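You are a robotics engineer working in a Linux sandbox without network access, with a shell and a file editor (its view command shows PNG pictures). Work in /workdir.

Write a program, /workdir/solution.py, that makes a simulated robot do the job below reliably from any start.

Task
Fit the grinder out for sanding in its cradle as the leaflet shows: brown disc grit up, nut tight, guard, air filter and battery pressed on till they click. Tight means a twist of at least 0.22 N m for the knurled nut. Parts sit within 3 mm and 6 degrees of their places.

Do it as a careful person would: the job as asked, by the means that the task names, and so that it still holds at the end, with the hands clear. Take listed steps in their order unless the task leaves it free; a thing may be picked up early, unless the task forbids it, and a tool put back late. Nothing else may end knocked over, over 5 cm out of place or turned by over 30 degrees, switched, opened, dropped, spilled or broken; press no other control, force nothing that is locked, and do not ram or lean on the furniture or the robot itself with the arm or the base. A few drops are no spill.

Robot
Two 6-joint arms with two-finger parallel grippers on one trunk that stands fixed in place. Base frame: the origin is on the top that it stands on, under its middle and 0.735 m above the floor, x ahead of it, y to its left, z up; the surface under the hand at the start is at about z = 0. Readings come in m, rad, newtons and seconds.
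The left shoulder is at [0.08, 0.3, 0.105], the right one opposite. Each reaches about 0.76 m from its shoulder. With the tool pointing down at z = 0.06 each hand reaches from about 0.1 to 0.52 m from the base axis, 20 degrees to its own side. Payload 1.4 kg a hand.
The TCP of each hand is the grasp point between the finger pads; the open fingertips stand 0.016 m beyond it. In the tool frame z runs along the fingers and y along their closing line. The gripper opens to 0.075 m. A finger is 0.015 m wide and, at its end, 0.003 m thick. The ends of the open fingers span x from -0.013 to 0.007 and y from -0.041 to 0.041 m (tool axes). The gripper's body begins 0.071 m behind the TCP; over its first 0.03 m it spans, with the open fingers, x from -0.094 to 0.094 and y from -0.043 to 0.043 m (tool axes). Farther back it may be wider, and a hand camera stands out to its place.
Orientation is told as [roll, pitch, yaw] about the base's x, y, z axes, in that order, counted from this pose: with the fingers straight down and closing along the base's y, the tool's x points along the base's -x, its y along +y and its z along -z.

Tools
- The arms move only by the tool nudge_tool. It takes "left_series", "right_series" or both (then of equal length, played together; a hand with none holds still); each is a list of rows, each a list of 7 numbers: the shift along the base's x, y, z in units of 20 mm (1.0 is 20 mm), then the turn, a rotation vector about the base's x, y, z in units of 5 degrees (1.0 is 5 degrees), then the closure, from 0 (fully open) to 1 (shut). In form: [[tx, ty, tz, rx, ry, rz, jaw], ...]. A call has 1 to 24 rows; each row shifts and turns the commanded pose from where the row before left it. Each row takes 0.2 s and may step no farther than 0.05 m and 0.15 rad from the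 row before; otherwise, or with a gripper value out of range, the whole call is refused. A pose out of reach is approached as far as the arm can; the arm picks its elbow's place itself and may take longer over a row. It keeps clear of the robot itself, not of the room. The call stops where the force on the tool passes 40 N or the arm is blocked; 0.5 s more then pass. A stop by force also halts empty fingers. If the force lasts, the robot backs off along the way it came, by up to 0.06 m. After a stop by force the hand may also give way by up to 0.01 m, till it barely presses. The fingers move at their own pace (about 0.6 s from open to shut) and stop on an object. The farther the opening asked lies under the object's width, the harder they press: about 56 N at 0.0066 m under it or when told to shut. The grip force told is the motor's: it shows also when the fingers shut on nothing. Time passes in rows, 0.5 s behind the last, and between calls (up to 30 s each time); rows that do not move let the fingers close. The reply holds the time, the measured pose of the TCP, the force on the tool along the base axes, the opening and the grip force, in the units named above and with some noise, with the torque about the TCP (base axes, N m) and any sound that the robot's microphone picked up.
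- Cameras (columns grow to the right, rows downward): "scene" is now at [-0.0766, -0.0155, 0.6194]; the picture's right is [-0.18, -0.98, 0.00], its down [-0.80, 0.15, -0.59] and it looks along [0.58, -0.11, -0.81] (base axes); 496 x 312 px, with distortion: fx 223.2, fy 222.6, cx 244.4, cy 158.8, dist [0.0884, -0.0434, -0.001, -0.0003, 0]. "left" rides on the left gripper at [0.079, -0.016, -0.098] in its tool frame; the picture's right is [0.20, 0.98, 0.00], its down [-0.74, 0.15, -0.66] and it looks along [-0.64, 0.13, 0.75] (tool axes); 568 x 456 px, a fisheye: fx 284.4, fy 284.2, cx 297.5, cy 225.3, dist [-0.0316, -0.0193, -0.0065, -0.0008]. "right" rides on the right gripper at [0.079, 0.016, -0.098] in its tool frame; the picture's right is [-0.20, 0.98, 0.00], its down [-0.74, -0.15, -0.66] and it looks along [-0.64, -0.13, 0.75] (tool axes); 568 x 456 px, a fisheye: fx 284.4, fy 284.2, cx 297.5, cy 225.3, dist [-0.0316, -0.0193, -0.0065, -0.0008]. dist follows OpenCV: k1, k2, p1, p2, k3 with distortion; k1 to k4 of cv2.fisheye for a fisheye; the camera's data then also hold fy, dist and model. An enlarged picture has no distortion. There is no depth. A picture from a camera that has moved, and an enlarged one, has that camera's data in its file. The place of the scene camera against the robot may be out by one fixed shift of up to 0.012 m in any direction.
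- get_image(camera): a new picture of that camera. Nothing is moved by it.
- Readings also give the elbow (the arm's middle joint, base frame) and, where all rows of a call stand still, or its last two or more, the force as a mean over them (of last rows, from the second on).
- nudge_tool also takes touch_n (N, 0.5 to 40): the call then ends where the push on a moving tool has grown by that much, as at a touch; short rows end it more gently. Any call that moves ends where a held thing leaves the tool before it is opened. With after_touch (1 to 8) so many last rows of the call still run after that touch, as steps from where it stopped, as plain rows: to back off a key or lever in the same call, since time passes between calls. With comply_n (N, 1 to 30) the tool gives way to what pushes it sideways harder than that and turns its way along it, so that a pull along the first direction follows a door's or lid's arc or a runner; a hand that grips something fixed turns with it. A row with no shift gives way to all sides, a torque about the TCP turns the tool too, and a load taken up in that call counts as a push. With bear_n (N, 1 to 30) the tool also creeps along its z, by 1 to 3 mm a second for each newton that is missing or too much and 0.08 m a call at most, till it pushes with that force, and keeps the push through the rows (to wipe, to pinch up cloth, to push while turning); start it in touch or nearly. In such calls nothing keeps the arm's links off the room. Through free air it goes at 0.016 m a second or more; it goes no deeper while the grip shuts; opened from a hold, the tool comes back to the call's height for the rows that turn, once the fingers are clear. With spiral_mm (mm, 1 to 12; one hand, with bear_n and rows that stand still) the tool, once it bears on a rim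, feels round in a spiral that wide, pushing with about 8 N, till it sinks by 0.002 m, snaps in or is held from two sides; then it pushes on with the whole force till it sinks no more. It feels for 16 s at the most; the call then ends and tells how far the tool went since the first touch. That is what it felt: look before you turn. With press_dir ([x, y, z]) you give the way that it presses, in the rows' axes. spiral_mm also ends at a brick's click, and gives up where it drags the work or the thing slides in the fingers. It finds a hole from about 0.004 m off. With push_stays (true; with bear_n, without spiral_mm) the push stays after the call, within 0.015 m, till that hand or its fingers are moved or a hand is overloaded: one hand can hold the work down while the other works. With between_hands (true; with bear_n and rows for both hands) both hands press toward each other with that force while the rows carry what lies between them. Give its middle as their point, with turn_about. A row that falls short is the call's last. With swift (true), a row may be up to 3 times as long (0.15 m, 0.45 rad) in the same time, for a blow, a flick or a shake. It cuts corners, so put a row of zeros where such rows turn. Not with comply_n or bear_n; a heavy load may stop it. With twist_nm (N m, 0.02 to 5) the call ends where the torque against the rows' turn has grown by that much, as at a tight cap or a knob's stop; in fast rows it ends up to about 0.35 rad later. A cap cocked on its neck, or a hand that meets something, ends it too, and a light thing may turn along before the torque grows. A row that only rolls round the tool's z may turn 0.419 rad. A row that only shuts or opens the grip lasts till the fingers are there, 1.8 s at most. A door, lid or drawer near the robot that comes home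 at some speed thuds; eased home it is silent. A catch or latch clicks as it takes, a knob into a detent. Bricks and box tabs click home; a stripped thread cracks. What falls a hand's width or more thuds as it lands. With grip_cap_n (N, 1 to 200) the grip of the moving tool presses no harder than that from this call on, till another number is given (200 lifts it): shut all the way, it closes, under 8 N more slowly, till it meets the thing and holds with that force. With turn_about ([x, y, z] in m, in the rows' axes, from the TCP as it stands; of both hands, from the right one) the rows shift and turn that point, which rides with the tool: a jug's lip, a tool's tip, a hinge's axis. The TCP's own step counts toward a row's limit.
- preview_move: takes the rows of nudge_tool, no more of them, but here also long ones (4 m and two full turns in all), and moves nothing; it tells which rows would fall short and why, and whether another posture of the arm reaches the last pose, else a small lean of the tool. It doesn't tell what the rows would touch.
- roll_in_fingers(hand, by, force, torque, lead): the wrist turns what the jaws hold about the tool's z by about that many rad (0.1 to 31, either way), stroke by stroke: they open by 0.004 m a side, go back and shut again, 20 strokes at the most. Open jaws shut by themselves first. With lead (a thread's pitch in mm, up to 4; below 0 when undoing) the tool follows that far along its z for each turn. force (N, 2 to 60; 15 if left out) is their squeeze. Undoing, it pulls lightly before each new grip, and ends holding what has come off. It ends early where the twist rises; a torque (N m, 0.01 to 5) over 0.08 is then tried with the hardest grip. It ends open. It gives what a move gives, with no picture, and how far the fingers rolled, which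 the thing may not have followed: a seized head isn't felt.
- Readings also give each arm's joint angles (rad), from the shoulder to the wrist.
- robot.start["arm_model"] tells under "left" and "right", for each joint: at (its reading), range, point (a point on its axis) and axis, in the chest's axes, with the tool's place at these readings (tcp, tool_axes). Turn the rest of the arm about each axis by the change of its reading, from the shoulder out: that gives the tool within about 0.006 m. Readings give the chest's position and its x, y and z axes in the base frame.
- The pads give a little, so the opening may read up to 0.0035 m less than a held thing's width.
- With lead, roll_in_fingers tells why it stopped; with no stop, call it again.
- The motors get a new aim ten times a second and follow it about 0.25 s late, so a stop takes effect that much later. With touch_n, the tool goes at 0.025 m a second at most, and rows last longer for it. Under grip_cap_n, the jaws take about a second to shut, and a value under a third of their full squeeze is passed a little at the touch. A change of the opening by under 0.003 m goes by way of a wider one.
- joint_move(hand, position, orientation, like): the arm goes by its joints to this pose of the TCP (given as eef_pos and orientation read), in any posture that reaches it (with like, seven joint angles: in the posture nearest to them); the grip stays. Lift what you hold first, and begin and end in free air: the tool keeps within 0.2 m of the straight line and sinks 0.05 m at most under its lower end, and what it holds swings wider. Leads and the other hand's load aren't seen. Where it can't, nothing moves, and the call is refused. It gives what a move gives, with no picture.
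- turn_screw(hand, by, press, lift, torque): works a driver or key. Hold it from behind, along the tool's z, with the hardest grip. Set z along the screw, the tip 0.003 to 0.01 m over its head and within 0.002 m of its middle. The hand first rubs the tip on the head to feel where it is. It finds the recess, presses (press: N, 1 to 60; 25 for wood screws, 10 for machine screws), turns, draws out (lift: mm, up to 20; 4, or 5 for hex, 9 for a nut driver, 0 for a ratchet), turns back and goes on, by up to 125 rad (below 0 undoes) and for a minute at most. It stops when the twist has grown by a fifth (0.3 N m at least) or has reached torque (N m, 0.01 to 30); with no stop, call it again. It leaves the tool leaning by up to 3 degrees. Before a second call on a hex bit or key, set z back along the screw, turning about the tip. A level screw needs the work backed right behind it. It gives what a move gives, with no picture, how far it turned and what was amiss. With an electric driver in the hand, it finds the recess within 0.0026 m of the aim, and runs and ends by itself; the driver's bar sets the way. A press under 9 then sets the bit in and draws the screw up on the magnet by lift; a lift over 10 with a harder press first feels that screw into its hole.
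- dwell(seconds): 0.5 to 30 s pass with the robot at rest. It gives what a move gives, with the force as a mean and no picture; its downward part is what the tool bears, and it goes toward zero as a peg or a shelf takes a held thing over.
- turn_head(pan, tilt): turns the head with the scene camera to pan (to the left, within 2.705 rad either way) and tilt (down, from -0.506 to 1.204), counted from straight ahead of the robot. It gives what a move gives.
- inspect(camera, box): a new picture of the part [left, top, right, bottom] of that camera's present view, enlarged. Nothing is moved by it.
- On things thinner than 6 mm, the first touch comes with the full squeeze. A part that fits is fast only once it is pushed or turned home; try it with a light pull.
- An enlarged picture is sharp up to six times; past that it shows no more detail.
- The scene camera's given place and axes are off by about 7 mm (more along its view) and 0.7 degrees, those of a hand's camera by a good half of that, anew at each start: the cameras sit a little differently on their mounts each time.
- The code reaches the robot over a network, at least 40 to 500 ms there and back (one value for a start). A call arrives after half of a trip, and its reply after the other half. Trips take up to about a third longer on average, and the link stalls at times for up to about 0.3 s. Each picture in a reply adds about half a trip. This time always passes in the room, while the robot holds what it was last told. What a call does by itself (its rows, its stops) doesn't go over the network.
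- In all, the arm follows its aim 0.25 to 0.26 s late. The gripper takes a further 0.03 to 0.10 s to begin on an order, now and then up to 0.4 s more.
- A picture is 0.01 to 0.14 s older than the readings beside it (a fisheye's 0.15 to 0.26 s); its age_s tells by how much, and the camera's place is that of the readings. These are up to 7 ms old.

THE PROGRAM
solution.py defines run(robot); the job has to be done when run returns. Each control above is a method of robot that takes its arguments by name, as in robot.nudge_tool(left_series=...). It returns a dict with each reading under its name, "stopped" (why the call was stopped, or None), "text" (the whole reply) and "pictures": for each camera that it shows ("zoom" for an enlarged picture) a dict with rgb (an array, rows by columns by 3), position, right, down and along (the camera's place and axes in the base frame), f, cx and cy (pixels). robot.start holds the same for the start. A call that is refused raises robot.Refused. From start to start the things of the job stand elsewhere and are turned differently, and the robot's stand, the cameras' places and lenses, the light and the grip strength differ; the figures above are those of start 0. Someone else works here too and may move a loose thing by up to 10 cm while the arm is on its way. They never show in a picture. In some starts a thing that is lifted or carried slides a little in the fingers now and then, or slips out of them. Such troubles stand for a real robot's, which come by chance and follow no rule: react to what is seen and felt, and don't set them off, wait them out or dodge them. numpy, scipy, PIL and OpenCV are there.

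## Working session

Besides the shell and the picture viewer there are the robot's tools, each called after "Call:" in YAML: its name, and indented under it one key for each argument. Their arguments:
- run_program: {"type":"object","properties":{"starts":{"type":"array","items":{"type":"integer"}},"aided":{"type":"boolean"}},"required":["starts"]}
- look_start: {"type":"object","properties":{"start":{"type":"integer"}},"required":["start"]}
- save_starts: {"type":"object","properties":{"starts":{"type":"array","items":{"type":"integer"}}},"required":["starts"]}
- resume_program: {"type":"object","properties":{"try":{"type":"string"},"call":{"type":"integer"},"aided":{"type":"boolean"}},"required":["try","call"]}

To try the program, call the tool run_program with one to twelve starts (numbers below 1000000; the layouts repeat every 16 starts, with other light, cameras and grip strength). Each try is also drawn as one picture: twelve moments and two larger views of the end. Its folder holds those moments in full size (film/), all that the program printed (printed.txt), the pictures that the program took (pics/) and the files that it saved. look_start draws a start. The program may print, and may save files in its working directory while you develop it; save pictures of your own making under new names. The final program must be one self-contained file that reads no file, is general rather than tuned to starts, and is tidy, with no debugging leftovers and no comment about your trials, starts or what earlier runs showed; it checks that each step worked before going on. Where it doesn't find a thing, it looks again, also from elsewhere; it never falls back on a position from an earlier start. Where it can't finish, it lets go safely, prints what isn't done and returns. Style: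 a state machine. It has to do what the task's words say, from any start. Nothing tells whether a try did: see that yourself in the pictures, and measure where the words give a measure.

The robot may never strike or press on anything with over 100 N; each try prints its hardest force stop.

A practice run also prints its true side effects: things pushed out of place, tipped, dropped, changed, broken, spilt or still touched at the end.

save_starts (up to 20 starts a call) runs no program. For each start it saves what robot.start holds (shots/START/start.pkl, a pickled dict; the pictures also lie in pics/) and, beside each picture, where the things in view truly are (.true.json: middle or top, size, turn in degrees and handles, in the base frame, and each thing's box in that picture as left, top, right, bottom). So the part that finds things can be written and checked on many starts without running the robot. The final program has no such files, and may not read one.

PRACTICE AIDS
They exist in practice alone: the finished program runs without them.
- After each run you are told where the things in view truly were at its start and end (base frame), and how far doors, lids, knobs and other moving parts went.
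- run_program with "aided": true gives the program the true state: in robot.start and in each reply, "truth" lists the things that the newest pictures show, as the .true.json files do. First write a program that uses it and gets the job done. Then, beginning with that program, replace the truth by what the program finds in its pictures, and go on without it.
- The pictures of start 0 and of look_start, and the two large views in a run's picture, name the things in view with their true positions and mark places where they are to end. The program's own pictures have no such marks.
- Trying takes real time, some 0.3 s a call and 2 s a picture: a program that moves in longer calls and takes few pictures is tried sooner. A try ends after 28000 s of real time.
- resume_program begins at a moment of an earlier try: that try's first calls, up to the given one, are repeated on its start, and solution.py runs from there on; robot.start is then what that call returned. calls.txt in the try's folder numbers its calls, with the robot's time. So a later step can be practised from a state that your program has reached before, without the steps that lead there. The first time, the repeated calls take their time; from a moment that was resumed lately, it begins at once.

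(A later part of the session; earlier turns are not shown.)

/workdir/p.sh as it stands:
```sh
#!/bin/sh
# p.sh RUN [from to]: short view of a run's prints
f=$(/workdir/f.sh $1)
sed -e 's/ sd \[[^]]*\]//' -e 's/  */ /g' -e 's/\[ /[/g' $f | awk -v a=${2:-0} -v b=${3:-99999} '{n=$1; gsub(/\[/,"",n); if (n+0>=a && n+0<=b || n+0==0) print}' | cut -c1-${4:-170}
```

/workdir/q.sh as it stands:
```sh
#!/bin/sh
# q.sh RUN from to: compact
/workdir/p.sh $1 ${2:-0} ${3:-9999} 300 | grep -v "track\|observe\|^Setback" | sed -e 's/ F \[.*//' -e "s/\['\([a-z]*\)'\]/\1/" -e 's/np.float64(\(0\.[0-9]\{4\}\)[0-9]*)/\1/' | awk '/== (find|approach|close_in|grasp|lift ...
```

```bash
cd /workdir && ./q.sh 039_start106 138 190 150 | grep -v "^ \|^\[0 \|about" | head -50; ./q.sh 039_start113 610 625 150 | grep -v "^ \|^\[0 \|about" | head -30
```

```text
[138 916s] == carry flange left TRUE [158. 162. 60.] z55 tilt 1 yaw -164.0 gap 35.7
[139 921s] PLAY None ['heard: thud']
[141 924s] DROPPED flange [158.6 160.6 110. ]
[141 924s] MISS 228 pace 0.035 free True held flange F 2
[141 924s] SETBACK the arm was stopped on its way
[141 924s] == take_stock flange left TRUE [155. 168. 4.] z0 tilt 0 yaw -149.0 gap 0.0
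[141 925s] find flange left
[152 1005s] approach flange left
[152 1009s] SETBACK the steel flange cannot be gripped where it lies
[152 1009s] == take_stock flange left TRUE [155. 168. 4.] z0 tilt 0 yaw -149.0 gap 74.9
[152 1009s] find flange left
[163 1074s] approach flange left
[167 1093s] close_in flange left
[170 1101s] settle miss [-0.3 -0.7 -0.7]
[171 1103s] take left direct 0.51 miss [1.4 0.2 -2.2]
[171 1103s] grasp flange left
[172 1105s] lift flange left
[174 1114s] == carry flange left TRUE [156. 163. 58.] z54 tilt 1 yaw -150.0 gap 36.9
[174 1121s] SETBACK no clear way was found
[174 1122s] == take_stock flange left TRUE [156. 163. 58.] z54 tilt 1 yaw -150.0 gap 36.9
[176 1129s] == carry flange left TRUE [156. 163. 78.] z73 tilt 1 yaw -150.0 gap 36.9
[176 1139s] SETBACK no clear way was found
[176 1139s] == take_stock flange left TRUE [156. 163. 78.] z73 tilt 1 yaw -150.0 gap 36.9
[178 1146s] == carry flange left TRUE [156. 164. 96.] z89 tilt 9 yaw -150.0 gap 36.9
[178 1156s] SETBACK no clear way was found
[178 1156s] == take_stock flange left TRUE [156. 164. 96.] z89 tilt 9 yaw -150.0 gap 36.9
[180 1163s] == carry flange left TRUE [157. 162. 116.] z106 tilt 18 yaw -149.0 gap 36.9
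[180 1164s] == set_aside flange left TRUE [157. 162. 116.] z106 tilt 18 yaw -149.0 gap 36.9
[180 1173s] SETBACK no clear way was found
[180 1173s] == take_stock flange left TRUE [157. 162. 116.] z106 tilt 18 yaw -149.0 gap 36.9
[182 1181s] == carry flange left TRUE [157. 162. 138.] z125 tilt 27 yaw -149.0 gap 36.9
[182 1181s] == set_aside flange left TRUE [157. 162. 138.] z125 tilt 27 yaw -149.0 gap 36.9
[182 1202s] SETBACK no clear way was found
[182 1202s] == give_up flange left TRUE [157. 162. 138.] z125 tilt 27 yaw -149.0 gap 36.9
[182 1202s] GIVE UP flange
[611 3855s] DROPPED battery [458.4 -273.2 175. ]
[611 3855s] MISS 164 pace 0.035 free True held battery F 5
[611 3855s] SETBACK the arm was stopped on its way
[611 3855s] == take_stock battery right TRUE [416. -371. 31.] z0 tilt 90 yaw 156.0 gap 0.1
[611 3855s] find battery right
[612 3857s] MISS 17 pace 0.035 free True held None F 4
[622 3897s] approach battery left
[622 3900s] SETBACK no clear way was found
[622 3900s] == take_stock battery left TRUE [416. -371. 31.] z0 tilt 90 yaw 156.0 gap 74.9
[622 3900s] find battery left
[622 3900s] approach battery left
[622 3902s] SETBACK no clear way was found
[622 3902s] == take_stock battery left TRUE [416. -371. 31.] z0 tilt 90 yaw 156.0 gap 74.9
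```

```bash
cd /workdir && ./q.sh 039_start109 272 340 150 | grep -v "^ \|^\[0 \|about\|take_stock\|find" | head -50
```

```text
[272 1713s] approach disc left
[276 1740s] SETBACK the brown disc is no longer where it was
[297 1835s] approach disc left
[299 1854s] close_in disc left
[300 1857s] MISS 12 pace 0.012 free True held None F 15
[302 1865s] settle miss [-5.3 5.7 7.9]
[303 1868s] settle miss [-5.4 5.5 6.2]
[304 1870s] settle miss [-5.3 5.1 6. ]
[305 1873s] PLAY stopped in row 10 (left hand): the force on the tool passed its limit at 42 N (the readings are from after the stop); the commanded p
[305 1873s] SETBACK the hand was stopped
[305 1873s] approach disc left
[306 1885s] renewed {'hand': 'left', 'position': [0.3759999999999999, 0.2334, 0.05750000000000011], 'orientation': [-0.09100000000000036, -0.611999999
[307 1887s] MISS 31 pace 0.035 free True held None F 7
[308 1891s] close_in disc left
[310 1899s] MISS 15 pace 0.012 free True held None F 9
[310 1899s] SETBACK the arm met something
[312 1904s] MISS 16 pace 0.004 free False held None F 4
[312 1905s] approach disc left
[313 1914s] MISS 18 pace 0.035 free True held None F 5
[314 1919s] close_in disc left
[315 1923s] MISS 12 pace 0.012 free True held None F 14
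[317 1929s] settle miss [-5.2 6. 8.9]
[318 1931s] settle miss [-5.3 5.5 6.8]
[319 1933s] settle miss [-5.3 5.5 6.3]
[320 1935s] PLAY stopped in row 9 (left hand): the force on the tool passed its limit at 41 N (the readings are from after the stop); the commanded po
[320 1935s] SETBACK the hand was stopped
[320 1935s] approach disc left
[321 1945s] renewed {'hand': 'left', 'position': [0.37610000000000005, 0.23350000000000004, 0.057599999999999985], 'orientation': [-0.0889999999999999
[322 1948s] MISS 30 pace 0.035 free True held None F 6
[323 1953s] close_in disc left
[325 1958s] MISS 15 pace 0.012 free True held None F 9
[325 1958s] SETBACK the arm met something
[327 1964s] MISS 16 pace 0.004 free False held None F 4
[327 1964s] approach disc left
[328 1975s] MISS 17 pace 0.035 free True held None F 6
[329 1980s] close_in disc left
[330 1984s] MISS 10 pace 0.012 free True held None F 12
[332 1989s] settle miss [-6.1 4.6 8.6]
[333 1992s] settle miss [-6.5 4.4 5.1]
[334 1994s] settle miss [-6.3 4.3 4.8]
[335 1997s] settle miss [-6.2 4.1 4.4]
[335 1997s] SETBACK the hand does not get to its place
[335 1997s] == give_up disc left TRUE [375. 192. 12.] z6 tilt 4 yaw -136.0 gap 49.9
[335 1997s] GIVE UP disc
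[335 1998s] approach nut left
[337 2007s] MISS 104 pace 0.035 free True held None F 3
[337 2007s] SETBACK the arm met something
[337 2007s] approach nut left
[339 2017s] MISS 120 pace 0.035 free True held None F 4
[339 2017s] SETBACK the arm met something
```

```bash
cd /workdir; ls; wc -l src/*.py; cat src/90_job.py
```

```text
__pycache__
b.sh
build.sh
dev
ed.py
f.sh
go.py
mont.py
p.sh
pics
q.sh
runs
s.sh
shots
solution.py
src
start0
    99 src/00_geometry.py
    81 src/10_kinematics.py
   375 src/20_shapes.py
   190 src/30_vision.py
   221 src/40_world.py
   173 src/50_planner.py
   166 src/60_arms.py
   347 src/70_eyes.py
   368 src/80_parts.py
   626 src/90_job.py
  2646 total
# ---------------------------------------------------------------------------------------------------------------------
# The job
# ---------------------------------------------------------------------------------------------------------------------

# How far a thing may have been shifted since it was last seen, from the least on.
AT_REST = (spread((0.1, 0.1, 0.01), (0.01, 0.01, 0.1)), spread((6, 6, 0.1), (0.1, 0.1, 6)))
IN_CRADLE = (spread(0.05, 0.03), spread((3, 1, 0.7), (1.5, 0.3, 0.5)))
IN_FINGERS = (spread((0.1, 0.03, 0.1), (0.05, 0.2, 0.05)), spread((4, 0.5, 4), (2, 8, 2)))
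ON_SEAT = (spread((0.5, 0.5, 2), 1.5), spread((2, 2, 7), 5))

AROUND = np.array(lattice((-0.03, 0, 0.03), (-0.03, 0, 0.03), (0.01, 0.04)))

MOST_SETBACKS, MOST_SHIFTS, MOST_LOOKS = 12, 9, 8
DRAG_PUSH, MOST_PUSH, PULL = 3, 20, 0.015
LIGHT_GRIP, FULL_GRIP = 10, 200
NUT_PITCH, MOST_NUT_TURNS = 0.0014, 9
JOINTS_TWIST, SEATED_TWIST, TIGHT_TWIST = 0.2, 0.25, 0.45


class Job:
    """A state machine: each state is a method that returns the next one."""

    def __init__(self, robot):
        self.world = World()
        self.arms, self.eyes = Arms(robot, self.world), Eyes(robot, self.world)
        self.planner, self.chooser = Planner(self.world), Chooser(self.world)
        self.to_do, self.unsure = list(PARTS), ["right", "left"]
        self.side, self.takes, self.tried, self.spin = "left", {}, [], np.eye(4)
        self.handled = False
        self.shifts = self.setbacks = self.attempts = 0
        self.stroke, self.turns, self.caught, self.free_twists = None, 0, False, [JOINTS_TWIST]

    def run(self):
        state = self.survey
        while state:
            try:
                state = state()
            except (Setback, self.arms.robot.Refused) as setback:
                state = self.recover(setback)

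    def recover(self, setback):
        print(f"Setback: {setback}.")
        self.setbacks += 1
        return self.take_stock if self.setbacks <= MOST_SETBACKS else self.give_up

    @property
    def name(self):
        return self.to_do[0]

    @property
    def part(self):
        return PARTS[self.name]

    @property
    def take(self):
        return self.takes[self.side]

    @property
    def holder(self):
        """What the part moves with: a hand, the grinder, or nothing."""
        return self.world.parent[self.name] if self.name in self.world.shapes else None

    # Getting about and looking

    def try_travel(self, side, goal, opening=None):
        """Takes an arm to these joint angles, once the other is out of its way; tells whether there was a clear way."""
        if side != self.side and self.holder != self.side:
            self.park()
        self.side = side
        self.arms.renew_aim(side)
        gap = self.world.gap[side] if opening is None else opening
        path = self.planner.route(side, goal, gap)
        if path is None:
            return False
        legs = self.planner.legs(side, path, gap)
        for leg, pace, jaws in zip(legs, (STEADY, BRISK, STEADY), (None, opening, opening)):
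            if len(leg) and self.arms.follow(side, leg, pace, jaws):
                raise Setback("the arm was stopped on its way")
        return True

    def travel(self, side, goal, opening=None):
        if not self.try_travel(side, goal, opening):
            raise Setback("no clear way was found")

    def park(self):
        if np.abs(self.world.true_joints(self.side) - PARK).max() > 0.15:
            self.travel(self.side, PARK)

    def draw_back(self, wider=(0,)):
        """Opens the hand and draws it back, by the opening and the way that leave the most room."""
        world, side = self.world, self.side
        here, obstacles = world.pose(side), self.planner.obstacles()
        ways = [np.array([near_as_can(side, shift(*unit(share * EZ - here[:3, 2]) * k) @ here) for k in (0.008, 0.016, 0.027, 0.04)])
                for share in ((0, 0.5, 2, 100) if abs(here[2, 1]) < 0.5 else (0,))]
        way, opening = max(product(ways, np.minimum(world.gap[side] + np.array(wider), FULL_GAP)), key=lambda pair: (
            self.planner.clearance(side, *pair, obstacles, close=True).clip(max=AMPLE_CLEARANCE).mean()))
        if any(wider):
            self.arms.jaws(side, opening)
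        self.arms.follow(side, way, SLOW, free=False)

    def let_go(self):
        self.draw_back((0.005, 0.009, 0.014))

    def look_from_near(self, points, sides=SIDES):
        """Brings a hand's camera to a new place that shows the most of these points; tells whether there is one."""
        return any(self.try_travel(side, joints, FULL_GAP) for side, joints in self.eyes.viewpoints(self.planner, points, sides)[:6])

    def look_about(self, picture):
        """Learns from all the standing things that a picture shows; tells whether they fit it."""
        names = [name for name in ("grinder", "cradle", *list(KINDS)[1:])
                 if name in self.world.shapes and not self.world.parent[name]
                 and self.eyes.share_in_view(picture.camera, self.eyes.points_of(name), (name,)) > 0.25]
        return bool(names) and self.world.observe_all(picture, names)

    def calibrate(self, side):
        """A hand's look at the grinder tells the errors of that arm's joints."""
        points = self.eyes.points_of("grinder")
        return any(self.look_from_near(points[points[:, 2] > 0.09], [side]) and self.look_about(self.eyes.whole(side)) for _ in range(3))

    def hunt(self, names):
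        """Looks at the unseen parts of the table, by the scene camera and then by hand, till these things are found."""
        def missing():
            return [name for name in names if name not in self.world.shapes]

        self.park()
        picture = self.eyes.scene_survey(self.eyes.unseen)
        if picture:
            self.eyes.search(picture, missing())
        if "grinder" in self.world.shapes:
            self.unsure = [side for side in self.unsure if not self.calibrate(side)]
        for _ in range(5):
            if missing() and self.look_from_near(TABLE[self.eyes.unseen] + 0.005 * EZ):
                picture = self.eyes.whole(self.side)
                self.look_about(picture)
                self.eyes.search(picture, missing())
        return not missing()

    def seek_fallen(self):
        """Looks for the part in whatever way it may lie, till a guess from one picture is borne out by another."""
        eyes, name, guesses, blots, aimed_at = self.eyes, self.name, [], [], np.full(3, np.inf)
        self.park()
        picture = eyes.scene_survey(WORK_AREA)
        for _ in range(MOST_LOOKS):
            colours = picture and eyes.colours_of(picture)
            if colours:
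                if eyes.confirm(picture, colours, name, guesses):
                    return True
                guesses = eyes.guesses(picture, colours, name) + [guess for guess in guesses if norm(guess.middle - aimed_at) > 0.08]
                eyes.mark_seen(picture)
                blots += eyes.blots(picture, colours, KINDS[name].shape)[:2] * (picture.camera == "scene")
            while guesses and not self.look_from_near(guesses[0].points):
                guesses = [guess for guess in guesses if norm(guess.middle - guesses[0].middle) > 0.03]
            if not (guesses or self.look_from_near(TABLE[eyes.unseen] + 0.005 * EZ) or (blots and self.look_from_near(blots.pop(0) + AROUND))):
                break
            aimed_at = guesses[0].middle if guesses else aimed_at
            picture = eyes.whole(self.side)
            self.look_about(picture)
        return False

    def share_shown(self, take):
        """How much of the part the hand's camera will show on the way in."""
        joints = near_as_can(take.side, take.tool(self.world.pose(self.name), LEAST_HOVER))
        return self.eyes.as_if(take.side, joints).share_in_view(take.side, self.eyes.points_of(self.name), (self.name, take.side))

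    def look_at_rest(self, picture, needed):
        if self.holder in SIDES:
            if not self.is_seen_in_hand(picture):
                raise Setback(f"the {self.part.title} is not in the other hand")
            return
        upright = adjoint(pose(0 * EZ, self.world.pose(self.name)[:3, :3].T))
        fit = self.world.track(picture, self.name, [upright @ upset @ upright.T for upset in AT_REST], needed)
        if fit.count and fit.quality < needed:
            self.eyes.lose(self.name)
            raise Setback(f"the {self.part.title} is no longer where it was")
        if self.chooser.take_ease(self.name, self.world.pose(self.name), [self.take]) < 0.6 * self.take.ease - 0.02:
            raise Setback(f"the {self.part.title} has less room than it seemed")

    # The part in the hand

    def is_gripped(self):
        width = self.take.grip.width
        return self.world.gap[self.side] > max(width - 0.006, 0.6 * width - 0.001)

    def is_seen_in_hand(self, picture, upsets=IN_FINGERS):
        """Where the part is hidden, the fingers' opening has to vouch for it."""
        rates = adjoint(inverse(self.world.value[self.name]))
        fit = self.world.track(picture, self.name, [rates @ upset @ rates.T for upset in upsets])
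        return fit.quality >= FAIR_FIT or (not fit.count and not KINDS[self.name].level)

    def tell_faces_apart(self, picture):
        """The nut looks much the same either way up, unless it is seen from very near."""
        holds, qualities = [self.world.value["nut"] @ flip for flip in (np.eye(4), overturn(7))], []
        for hold in holds:
            twin = self.world.copy()
            twin.value["nut"] = hold
            qualities.append(twin.track(picture, "nut", [spread(2, 5)]).quality)
        if qualities[1] > qualities[0] + 0.1:
            self.world.put("nut", holds[1], spread(2, 5), self.side)
            self.takes[self.side] = replace(self.take, direct=True)

    def is_held(self):
        if not self.is_gripped():
            return False
        picture = self.eyes.close_up(self.side, self.eyes.points_of(self.name))
        if self.name == "nut":
            self.tell_faces_apart(picture)
        return self.is_seen_in_hand(picture)

    def check_hold(self):
        if not self.is_held():
            raise Setback(f"the {self.part.title} is not in the hand")

    def points_at_seat(self):
        around = np.array(lattice((-0.03, 0.03), (-0.03, 0.03), (0.09, 0.13)))
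        return np.vstack([self.eyes.points_of(self.name), carry(self.world.pose("grinder") @ self.part.at(0), around)])

    def look_at_grinder(self, camera):
        """Returns a picture of the seat. If the grinder does not fit a hand's picture, that arm's errors are sought anew."""
        picture = self.eyes.close_up(camera, self.points_at_seat())
        fit = self.world.track(picture, "grinder", IN_CRADLE)
        if camera in SIDES and fit.count > 100 and fit.quality < FAIR_FIT:
            self.world.loosen(camera + " offset", np.diag(JOINT_OFFSET ** 2) / 4)
            if not self.look_about(self.eyes.whole(camera)):
                raise Setback("the grinder is not where it seemed")
        return picture

    def look_at_seat(self, *cameras):
        """Measures the held part against the grinder. A hand sees its disc edge-on, so the scene camera has the say."""
        seen, flat = False, KINDS[self.name].level
        for camera in ((self.side, "scene") if flat else cameras) if self.is_gripped() else ():
            picture = self.look_at_grinder(camera)
            seen |= self.is_seen_in_hand(picture, IN_FINGERS[:1] if flat and camera in SIDES else IN_FINGERS)
        if not seen:
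            raise Setback(f"the {self.part.title} is not in the hand")

    def tool_over_seat(self, height):
        place = self.world.pose("grinder") @ self.part.at(height) @ self.spin @ turn(1, self.part.lean)
        return place @ inverse(self.world.value[self.name])

    def on_grinder(self):
        return self.world.relative(self.name, "grinder")[0]

    def off_seat(self):
        """The part's place against its seat, in the grinder's axes."""
        return self.on_grinder()[:3, 3] - self.part.seat

    def height(self):
        return self.on_grinder()[2, 3]

    def lower(self, height, enough):
        """Lowers the part to a height, and circles there till it has got under enough; tells whether it has."""
        for radius in (0, 0.002, 0.0035):
            goal = self.tool_over_seat(height)
            circling = [shift(*radius * way) @ goal for way in (*circle(12), 0 * EZ) if radius]
            way = [*self.arms.straight(self.side, self.world.pose(self.side), goal), *(joint_angles(self.side, T) for T in circling)]
            self.arms.follow(self.side, way, SLOW, free=False)
            self.look_at_seat(self.side, "scene")
            if self.height() < enough and norm(self.off_seat()[:2]) < self.part.play:
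                return True
        return False

    def is_on_seat(self, camera, height):
        """Looks whether the part that was let go lies level at this height of its seat."""
        world, name = self.world, self.name
        world.put(name, self.part.at(height) @ self.spin, spread(0.3, 0.5), "grinder")
        if world.track(self.look_at_grinder(camera), name, ON_SEAT).quality < FAIR_FIT:
            return None
        off = inverse(self.part.at(height) @ self.spin) @ self.on_grinder()
        return norm(off[:3, 3]) < 0.003 and lean_of(off) < 6 * DEG

    def check_seat(self, height):
        self.park()
        sits = self.is_on_seat("scene", height)
        if not sits and self.look_from_near(self.eyes.points_of(self.name)):
            sits = self.is_on_seat(self.side, height)
        if sits is None:
            self.eyes.lose(self.name)
        if not sits:
            raise Setback(f"the {self.part.title} does not sit in its place")

    # The nut on the spindle

    def tools_at_nut(self, above=0.0):
        return self.world.pose("grinder") @ shift(z=NUT_GRIP_HEIGHT + above) @ self.stroke

    def is_threaded(self):
        """Looks whether the nut stands straight on the spindle, and as high as its turns should have left it."""
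        height = max(self.part.release - NUT_PITCH * self.turns, self.part.seat[2])
        if self.is_on_seat(self.side, height) is None:
            self.eyes.lose("nut")
            raise Setback("the nut is not on the spindle")
        straight = lean_of(self.on_grinder()) < 2.5 * DEG and norm(self.off_seat()[:2]) < 0.0012
        return self.caught or (straight and self.height() > height - 0.004)

    def pinch_nut(self):
        self.arms.jaws(self.side, 0.0)
        if not self.is_gripped():
< truncated lines 328-367 >
... self.eyes.unseen = unseen
            if name != self.name or not self.seek_fallen():
                self.eyes.unseen = WORK_AREA.copy()
                raise Setback(f"the {name} was not found")
        off, top = self.off_seat(), self.part.release - self.part.seat[2] if self.name == "nut" else 0
        if norm(off[:2]) > 0.003 or off[2] > top + 0.003 or lean_of(self.on_grinder()) > 8 * DEG or (self.part.clicks and not self.arms.clicks):
            return self.approach
        self.world.attach(self.name, "grinder")
        return self.reach_nut if self.name == "nut" else self.verify

    def approach(self):
        world, name = self.world, self.name
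        takes = self.chooser.best_takes(name, self.shifts < 2 and not KINDS[name].level, self.tried)
        takes = [take for take in takes if take.direct or self.shifts < MOST_SHIFTS][:16]
        for take in sorted(takes, key=lambda take: -take.score - 0.6 * min(self.share_shown(take), 0.4)):
            lookout = near_as_can(take.side, shift(z=0.02) @ take.tool(world.pose(name), HOVER))
            if self.try_travel(take.side, lookout, take.grip.opening):
                self.takes[take.side] = take
                break
        else:
            self.eyes.lose(name)
            raise Setback(f"the {self.part.title} cannot be gripped where it lies")
        picture = self.eyes.whole(self.side)
        self.look_about(picture)
        self.look_at_rest(picture, GOOD_FIT)
        return self.go_on if name in self.to_do[1:] and (self.take.slide is None or self.shifts > 3) else self.close_in

    def close_in(self):
        world, name, side, take = self.world, self.name, self.side, self.take
        self.tried.append(take)
        past = 0 if take.grip.on_rim or self.holder in SIDES else -0.003
        way = [take.tool(world.pose(name), back) for back in (0.05, LEAST_HOVER)]
        self.arms.follow(side, [near_as_can(side, way[0]), joint_angles(side, way[1])], STEADY)
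        self.look_at_rest(self.eyes.close_up(side, self.eyes.points_of(name)), FAIR_FIT)
        way = np.array([take.tool(world.pose(name), back) for back in (0.026, 0.018, 0.009, past)])
        self.arms.home_in(side, way[0], way[1, :3, 3] - way[0, :3, 3])
        if self.arms.follow(side, joint_angles(side, way[1:]), SLOW, free=False):
            raise Setback("the hand was stopped on its way in")
        return self.grasp if take.slide is None else self.drag

    def drag(self):
        world, name, take = self.world, self.name, self.take
        self.shifts, self.tried = self.shifts + 1, []
        way = joint_angles(self.side, np.array(take.way_on(world.pose(name))))
        self.arms.follow(self.side, way, SLOW, free=False, push=DRAG_PUSH)
        world.value[name] = shift(*take.slide[-1, :3]) @ world.value[name]
        world.loosen(name, spread((4, 4, 0), 0))
        self.arms.glide(self.side, shift(z=0.01) @ world.pose(self.side), SLOW, free=False)
        self.draw_back()
        return self.approach

    def grasp(self):
        world, arms, name, side, held = self.world, self.arms, self.name, self.side, self.take.grip.held
        giver, self.handled = self.holder in SIDES and self.holder, True
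        if self.take.grip.on_rim and not giver:
            arms.jaws(side, 0.0, grip_cap_n=LIGHT_GRIP)
            arms.glide(side, shift(z=0.03) @ world.pose(side), SLOW, free=False)
        arms.jaws(side, 0.0, grip_cap_n=FULL_GRIP)
        if not self.is_gripped():
            if not giver:
                self.eyes.lose(name)
            raise Setback(f"the fingers missed the {self.part.title}")
        world.put(name, inverse(held), adjoint(held) @ spread((3, 0.7, 3), (1.5, 4, 1.5)) @ adjoint(held).T, side)
        self.attempts = arms.clicks = 0
        return self.withdraw if giver else self.lift

    def hand_over(self):
        """The other hand takes the part over in the air, by a grip that suits it better."""
        self.shifts += 1
        for joints, take in self.chooser.meetings(self.name, self.side) if self.shifts < MOST_SHIFTS else ():
            if self.try_travel(other(take.side), joints):
                self.check_hold()
                if self.try_travel(take.side, near_as_can(take.side, take.tool(self.world.pose(self.name), HOVER)), take.grip.opening):
                    self.takes[take.side] = take
                    self.look_at_rest(self.eyes.whole(take.side), FAIR_FIT)
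                    return self.close_in
        self.side = self.holder
        return self.put_down

    def withdraw(self):
        """The hand that gave the part lets go of it."""
        self.side = other(self.holder)
        self.let_go()
        self.park()
        self.side = self.holder
        self.check_hold()
        return self.carry if self.take.direct else self.set_aside

    def put_down(self):
        """Lays the part on a free spot of the table in whatever way it is held."""
        world, name, side = self.world, self.name, self.side
        points = np.vstack([self.planner.load(side), hand_balls(side, round(world.gap[side] / MM))[:, :3]])
        for spot, tilt in product(self.chooser.free_spots(name), (20, 40)):
            tool = pointing(np.arctan2(*(spot - base_of(side)[:2])[::-1]), tilt * DEG)
            tool = shift(*spot - (tool @ world.value[name])[:2, 3], -carry(tool, points)[:, 2].min()) @ tool
            if self.try_travel(side, joint_angles(side, shift(z=0.04) @ tool)):
                self.arms.glide(side, tool, SLOW, free=False)
                self.eyes.lose(name)
                self.let_go()
                return self.find if self.setbacks <= MOST_SETBACKS else self.give_up
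        raise Setback(f"there is no room to put the {self.part.title} down")

    def lift(self):
        world, side = self.world, self.side
        here = world.pose(side)
        ways = [np.array([near_as_can(side, shift(*way * k) @ here) for k in (0.02, 0.035, HOVER)]) for way in (EZ, -here[:3, 2])]
        obstacles, load = self.planner.obstacles(), self.planner.load(side)
        way = max(ways, key=lambda Q: min(0.01, self.planner.clearance(side, Q, world.gap[side], obstacles, load).min()))
        self.arms.follow(side, way, STEADY)
        self.check_hold()
        return self.carry if self.take.direct else self.set_aside

    def set_aside(self):
        world, name, side = self.world, self.name, self.side
        self.shifts, self.tried = self.shifts + 1, []
        place = None if KINDS[name].level else self.chooser.resting_place(name, side, inverse(world.value[name]), world.gap[side])
        if place is None:
            return self.hand_over if self.setbacks <= MOST_SETBACKS else self.put_down
        self.travel(side, joint_angles(side, shift(z=0.03) @ place @ inverse(world.value[name])))
        self.check_hold()
        self.arms.glide(side, shift(z=-0.003) @ place @ inverse(world.value[name]), SLOW, free=False)
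        world.attach(name, None)
        self.let_go()
        world.loosen(name, spread(2, 2))
        world.rest(name, place)
        self.arms.follow(side, [near_as_can(side, shift(z=0.02) @ world.pose(side))], STEADY)
        return self.approach if self.setbacks <= MOST_SETBACKS else self.give_up

    def carry(self):
        world, name, side, part = self.world, self.name, self.side, self.part
        self.attempts += 1
        eases = self.chooser.seat_ease(name, side, inverse(world.value[name]), world.gap[side])
        if eases.max() <= 0 or self.attempts > 3:
            return self.set_aside
        self.spin = spins_of(name)[np.argmax(eases + 0.1 * (np.roll(eases, 1) + np.roll(eases, -1)))]
        self.travel(side, near_as_can(side, self.tool_over_seat(part.clear + 0.025)))
        self.look_at_seat("scene", side)
        return self.align

    def align(self):
        side, height = self.side, self.part.entry + 0.005
        self.arms.glide(side, self.tool_over_seat(height + 0.009), SLOW)
        self.look_at_seat(side, "scene")
        for _ in range(4):
            self.arms.settle(side, self.tool_over_seat(height))
            if norm(self.off_seat()[:2]) < 0.8 * MM:
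                break
        self.look_at_seat(side)
        return self.insert

    def insert(self):
        part = self.part
        inside = part.entry - part.lead_in
        if not self.lower(max(inside - 0.0067, part.release - 0.002), max(inside, part.release + 0.002)):
            if self.height() > inside + 0.0028 or norm(self.off_seat()[:2]) > 0.0015:
                raise Setback(f"the {part.title} does not go on")
        if self.height() > part.release + 0.003 and not self.lower(part.release, part.release + 0.006):
            raise Setback(f"the {part.title} jams")
        return self.press if part.clicks and not self.arms.clicks else self.release

    def press(self):
        """Pushes ever harder till the part clicks. If none is heard, a light pull tells whether it is fast."""
        arms, side = self.arms, self.side
        aim, force = arms.aim[side], 0
        point = (self.world.pose(side)[:3, 3] + 2 * self.world.pose(self.name)[:3, 3]) / 3
        while not arms.clicks and force < MOST_PUSH:
            arms.bear(side, aim, point, force + np.array([1, 2, 3, 3]))
            force += 3
        arms.bear(side, aim, point, np.linspace(force, 0, 5))
        if not arms.clicks:
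            seated = self.world.pose(side)
            arms.glide(side, shift(z=PULL) @ seated, SLOW, free=False)
            self.look_at_seat(side, "scene")
            if self.off_seat()[2] > PULL / 3:
                raise Setback(f"the {self.part.title} did not click")
            arms.glide(side, seated, SLOW, free=False)
        return self.release

    def release(self):
        self.world.attach(self.name, "grinder")
        self.let_go()
        return self.reach_nut if self.name == "nut" else self.verify

    def reach_nut(self):
        side, grip, angles = self.chooser.stroke()
        self.takes[side], self.stroke = Take(side, grip, np.eye(4), -EZ, 1, True), turn(2, angles) @ grip.tool
        self.travel(side, near_as_can(side, self.tools_at_nut(0.03)[0]), grip.opening)
        for above in (0.03, 0.012):
            self.arms.follow(side, [near_as_can(side, self.tools_at_nut(above)[0])], SLOW)
            threaded = self.is_threaded()
        self.arms.home_in(side, self.tools_at_nut()[0])
        return self.try_nut if not threaded else self.tighten if self.height() < self.part.seat[2] + 0.003 else self.screw

    def try_nut(self):
        """A light pull tells whether the nut has caught the thread. If it comes off, it is set on anew."""
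        world, side = self.world, self.side
        self.pinch_nut()
        here, height = world.pose(side), self.height()
        world.attach("nut", side)
        world.loosen("nut", spread(1.5, 3))
        self.arms.glide(side, shift(z=SPINDLE_TOP + 0.008 - height) @ here, SLOW, free=False)
        self.look_at_seat(side, "scene")
        if self.height() > height + 0.005:
            self.turns = 0
            raise Setback("the nut has not caught the thread")
        self.arms.glide(side, here, SLOW, free=False)
        self.caught = True
        return self.release

    def screw(self):
        """One stroke; once the joints' friction is taken up, a growing twist cuts it short."""
        self.pinch_nut()
        self.turn_hand(self.tools_at_nut()[:2], free=False)
        if self.turn_hand(self.tools_at_nut()[2:], free=False, twist_nm=SEATED_TWIST):
            self.let_go()
            return self.reach_nut
        self.free_twists.append(self.twist())
        self.swing_back()
        turned = (len(self.stroke) - 1) * STROKE_STEP / 360
        self.turns += turned
        self.world.value["nut"] = self.part.at(max(self.height() - NUT_PITCH * turned, self.part.seat[2]))
        if self.turns > MOST_NUT_TURNS:
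            self.turns, self.caught = 0, False
            raise Setback("the nut does not run down")
        return self.screw if self.turns > 1 or self.is_threaded() else self.try_nut

    def tighten(self):
        """Step by step, till the twist has grown well past what is asked."""
        self.pinch_nut()
        for step, tool in enumerate(self.tools_at_nut()[1:]):
            if self.turn_hand(tool[None], SLOW, free=False):
                raise Setback("the fingers slipped off the nut")
            twist = self.twist() - np.median(self.free_twists)
            if twist > TIGHT_TWIST:
                self.let_go()
                return self.verify
            if step > 3 and twist < TIGHT_TWIST / 3:
                break
        self.swing_back(step)
        return self.screw

    def verify(self):
        self.check_seat(self.part.seat[2])
        shapes, seat = self.world.shapes, self.part.at(self.part.seat[2]) @ turn(2, yaw_of(self.on_grinder()))
        shapes["grinder"] = shapes["grinder"].with_part(shapes.pop(self.name), seat)
        return self.go_on

    def go_on(self):
        self.to_do.pop(0)
        self.shifts, self.setbacks, self.tried, self.handled = 0, 0, [], False
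        return self.find if self.to_do else self.finish

    def take_stock(self):
        """After a setback: finds out whether the hand still has the part, and gets it clear."""
        if self.holder == other(self.side):
            self.let_go()
            self.park()
            self.side = self.holder
        world, side = self.world, self.side
        if self.holder == side and self.part.clicks and self.arms.clicks and norm(self.off_seat()) < 0.01:
            return self.release
        held = self.holder == side and self.is_held()
        if held or (self.holder == side and world.gap[side] > 0.003 and self.is_gripped()):
            rise = self.part.clear + 0.02 - self.height() if norm(self.off_seat()[:2]) < 0.02 else 0.02
            self.arms.follow(side, [near_as_can(side, shift(z=z) @ world.pose(side)) for z in np.linspace(0, max(rise, 0.01), 6)[1:]], STEADY)
            return self.put_down if not held else self.carry if self.take.direct else self.set_aside
        if self.holder == side:
            self.eyes.lose(self.name)
        if self.planner.clearance(side, world.true_joints(side)[None], world.gap[side], self.planner.obstacles()) < ROUTE_CLEARANCE:
            self.let_go()
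        return self.reach_nut if self.name == "nut" and self.holder == "grinder" else self.find

    def finish(self):
        self.park()
        print("The grinder is fitted out for sanding.")

    def give_up(self):
        """Puts down what the hand holds, draws the arm back and tells what is left."""
        if self.holder in SIDES and self.setbacks == MOST_SETBACKS + 1 and self.is_gripped():
            self.setbacks += 1
            return self.set_aside
        with suppress(Setback):
            if self.holder not in SIDES:
                self.let_go()
            self.park()
        print("Not done: " + ", ".join(part.title for name, part in PARTS.items() if name in self.to_do) + ".")


def run(robot):
    Job(robot).run()
```

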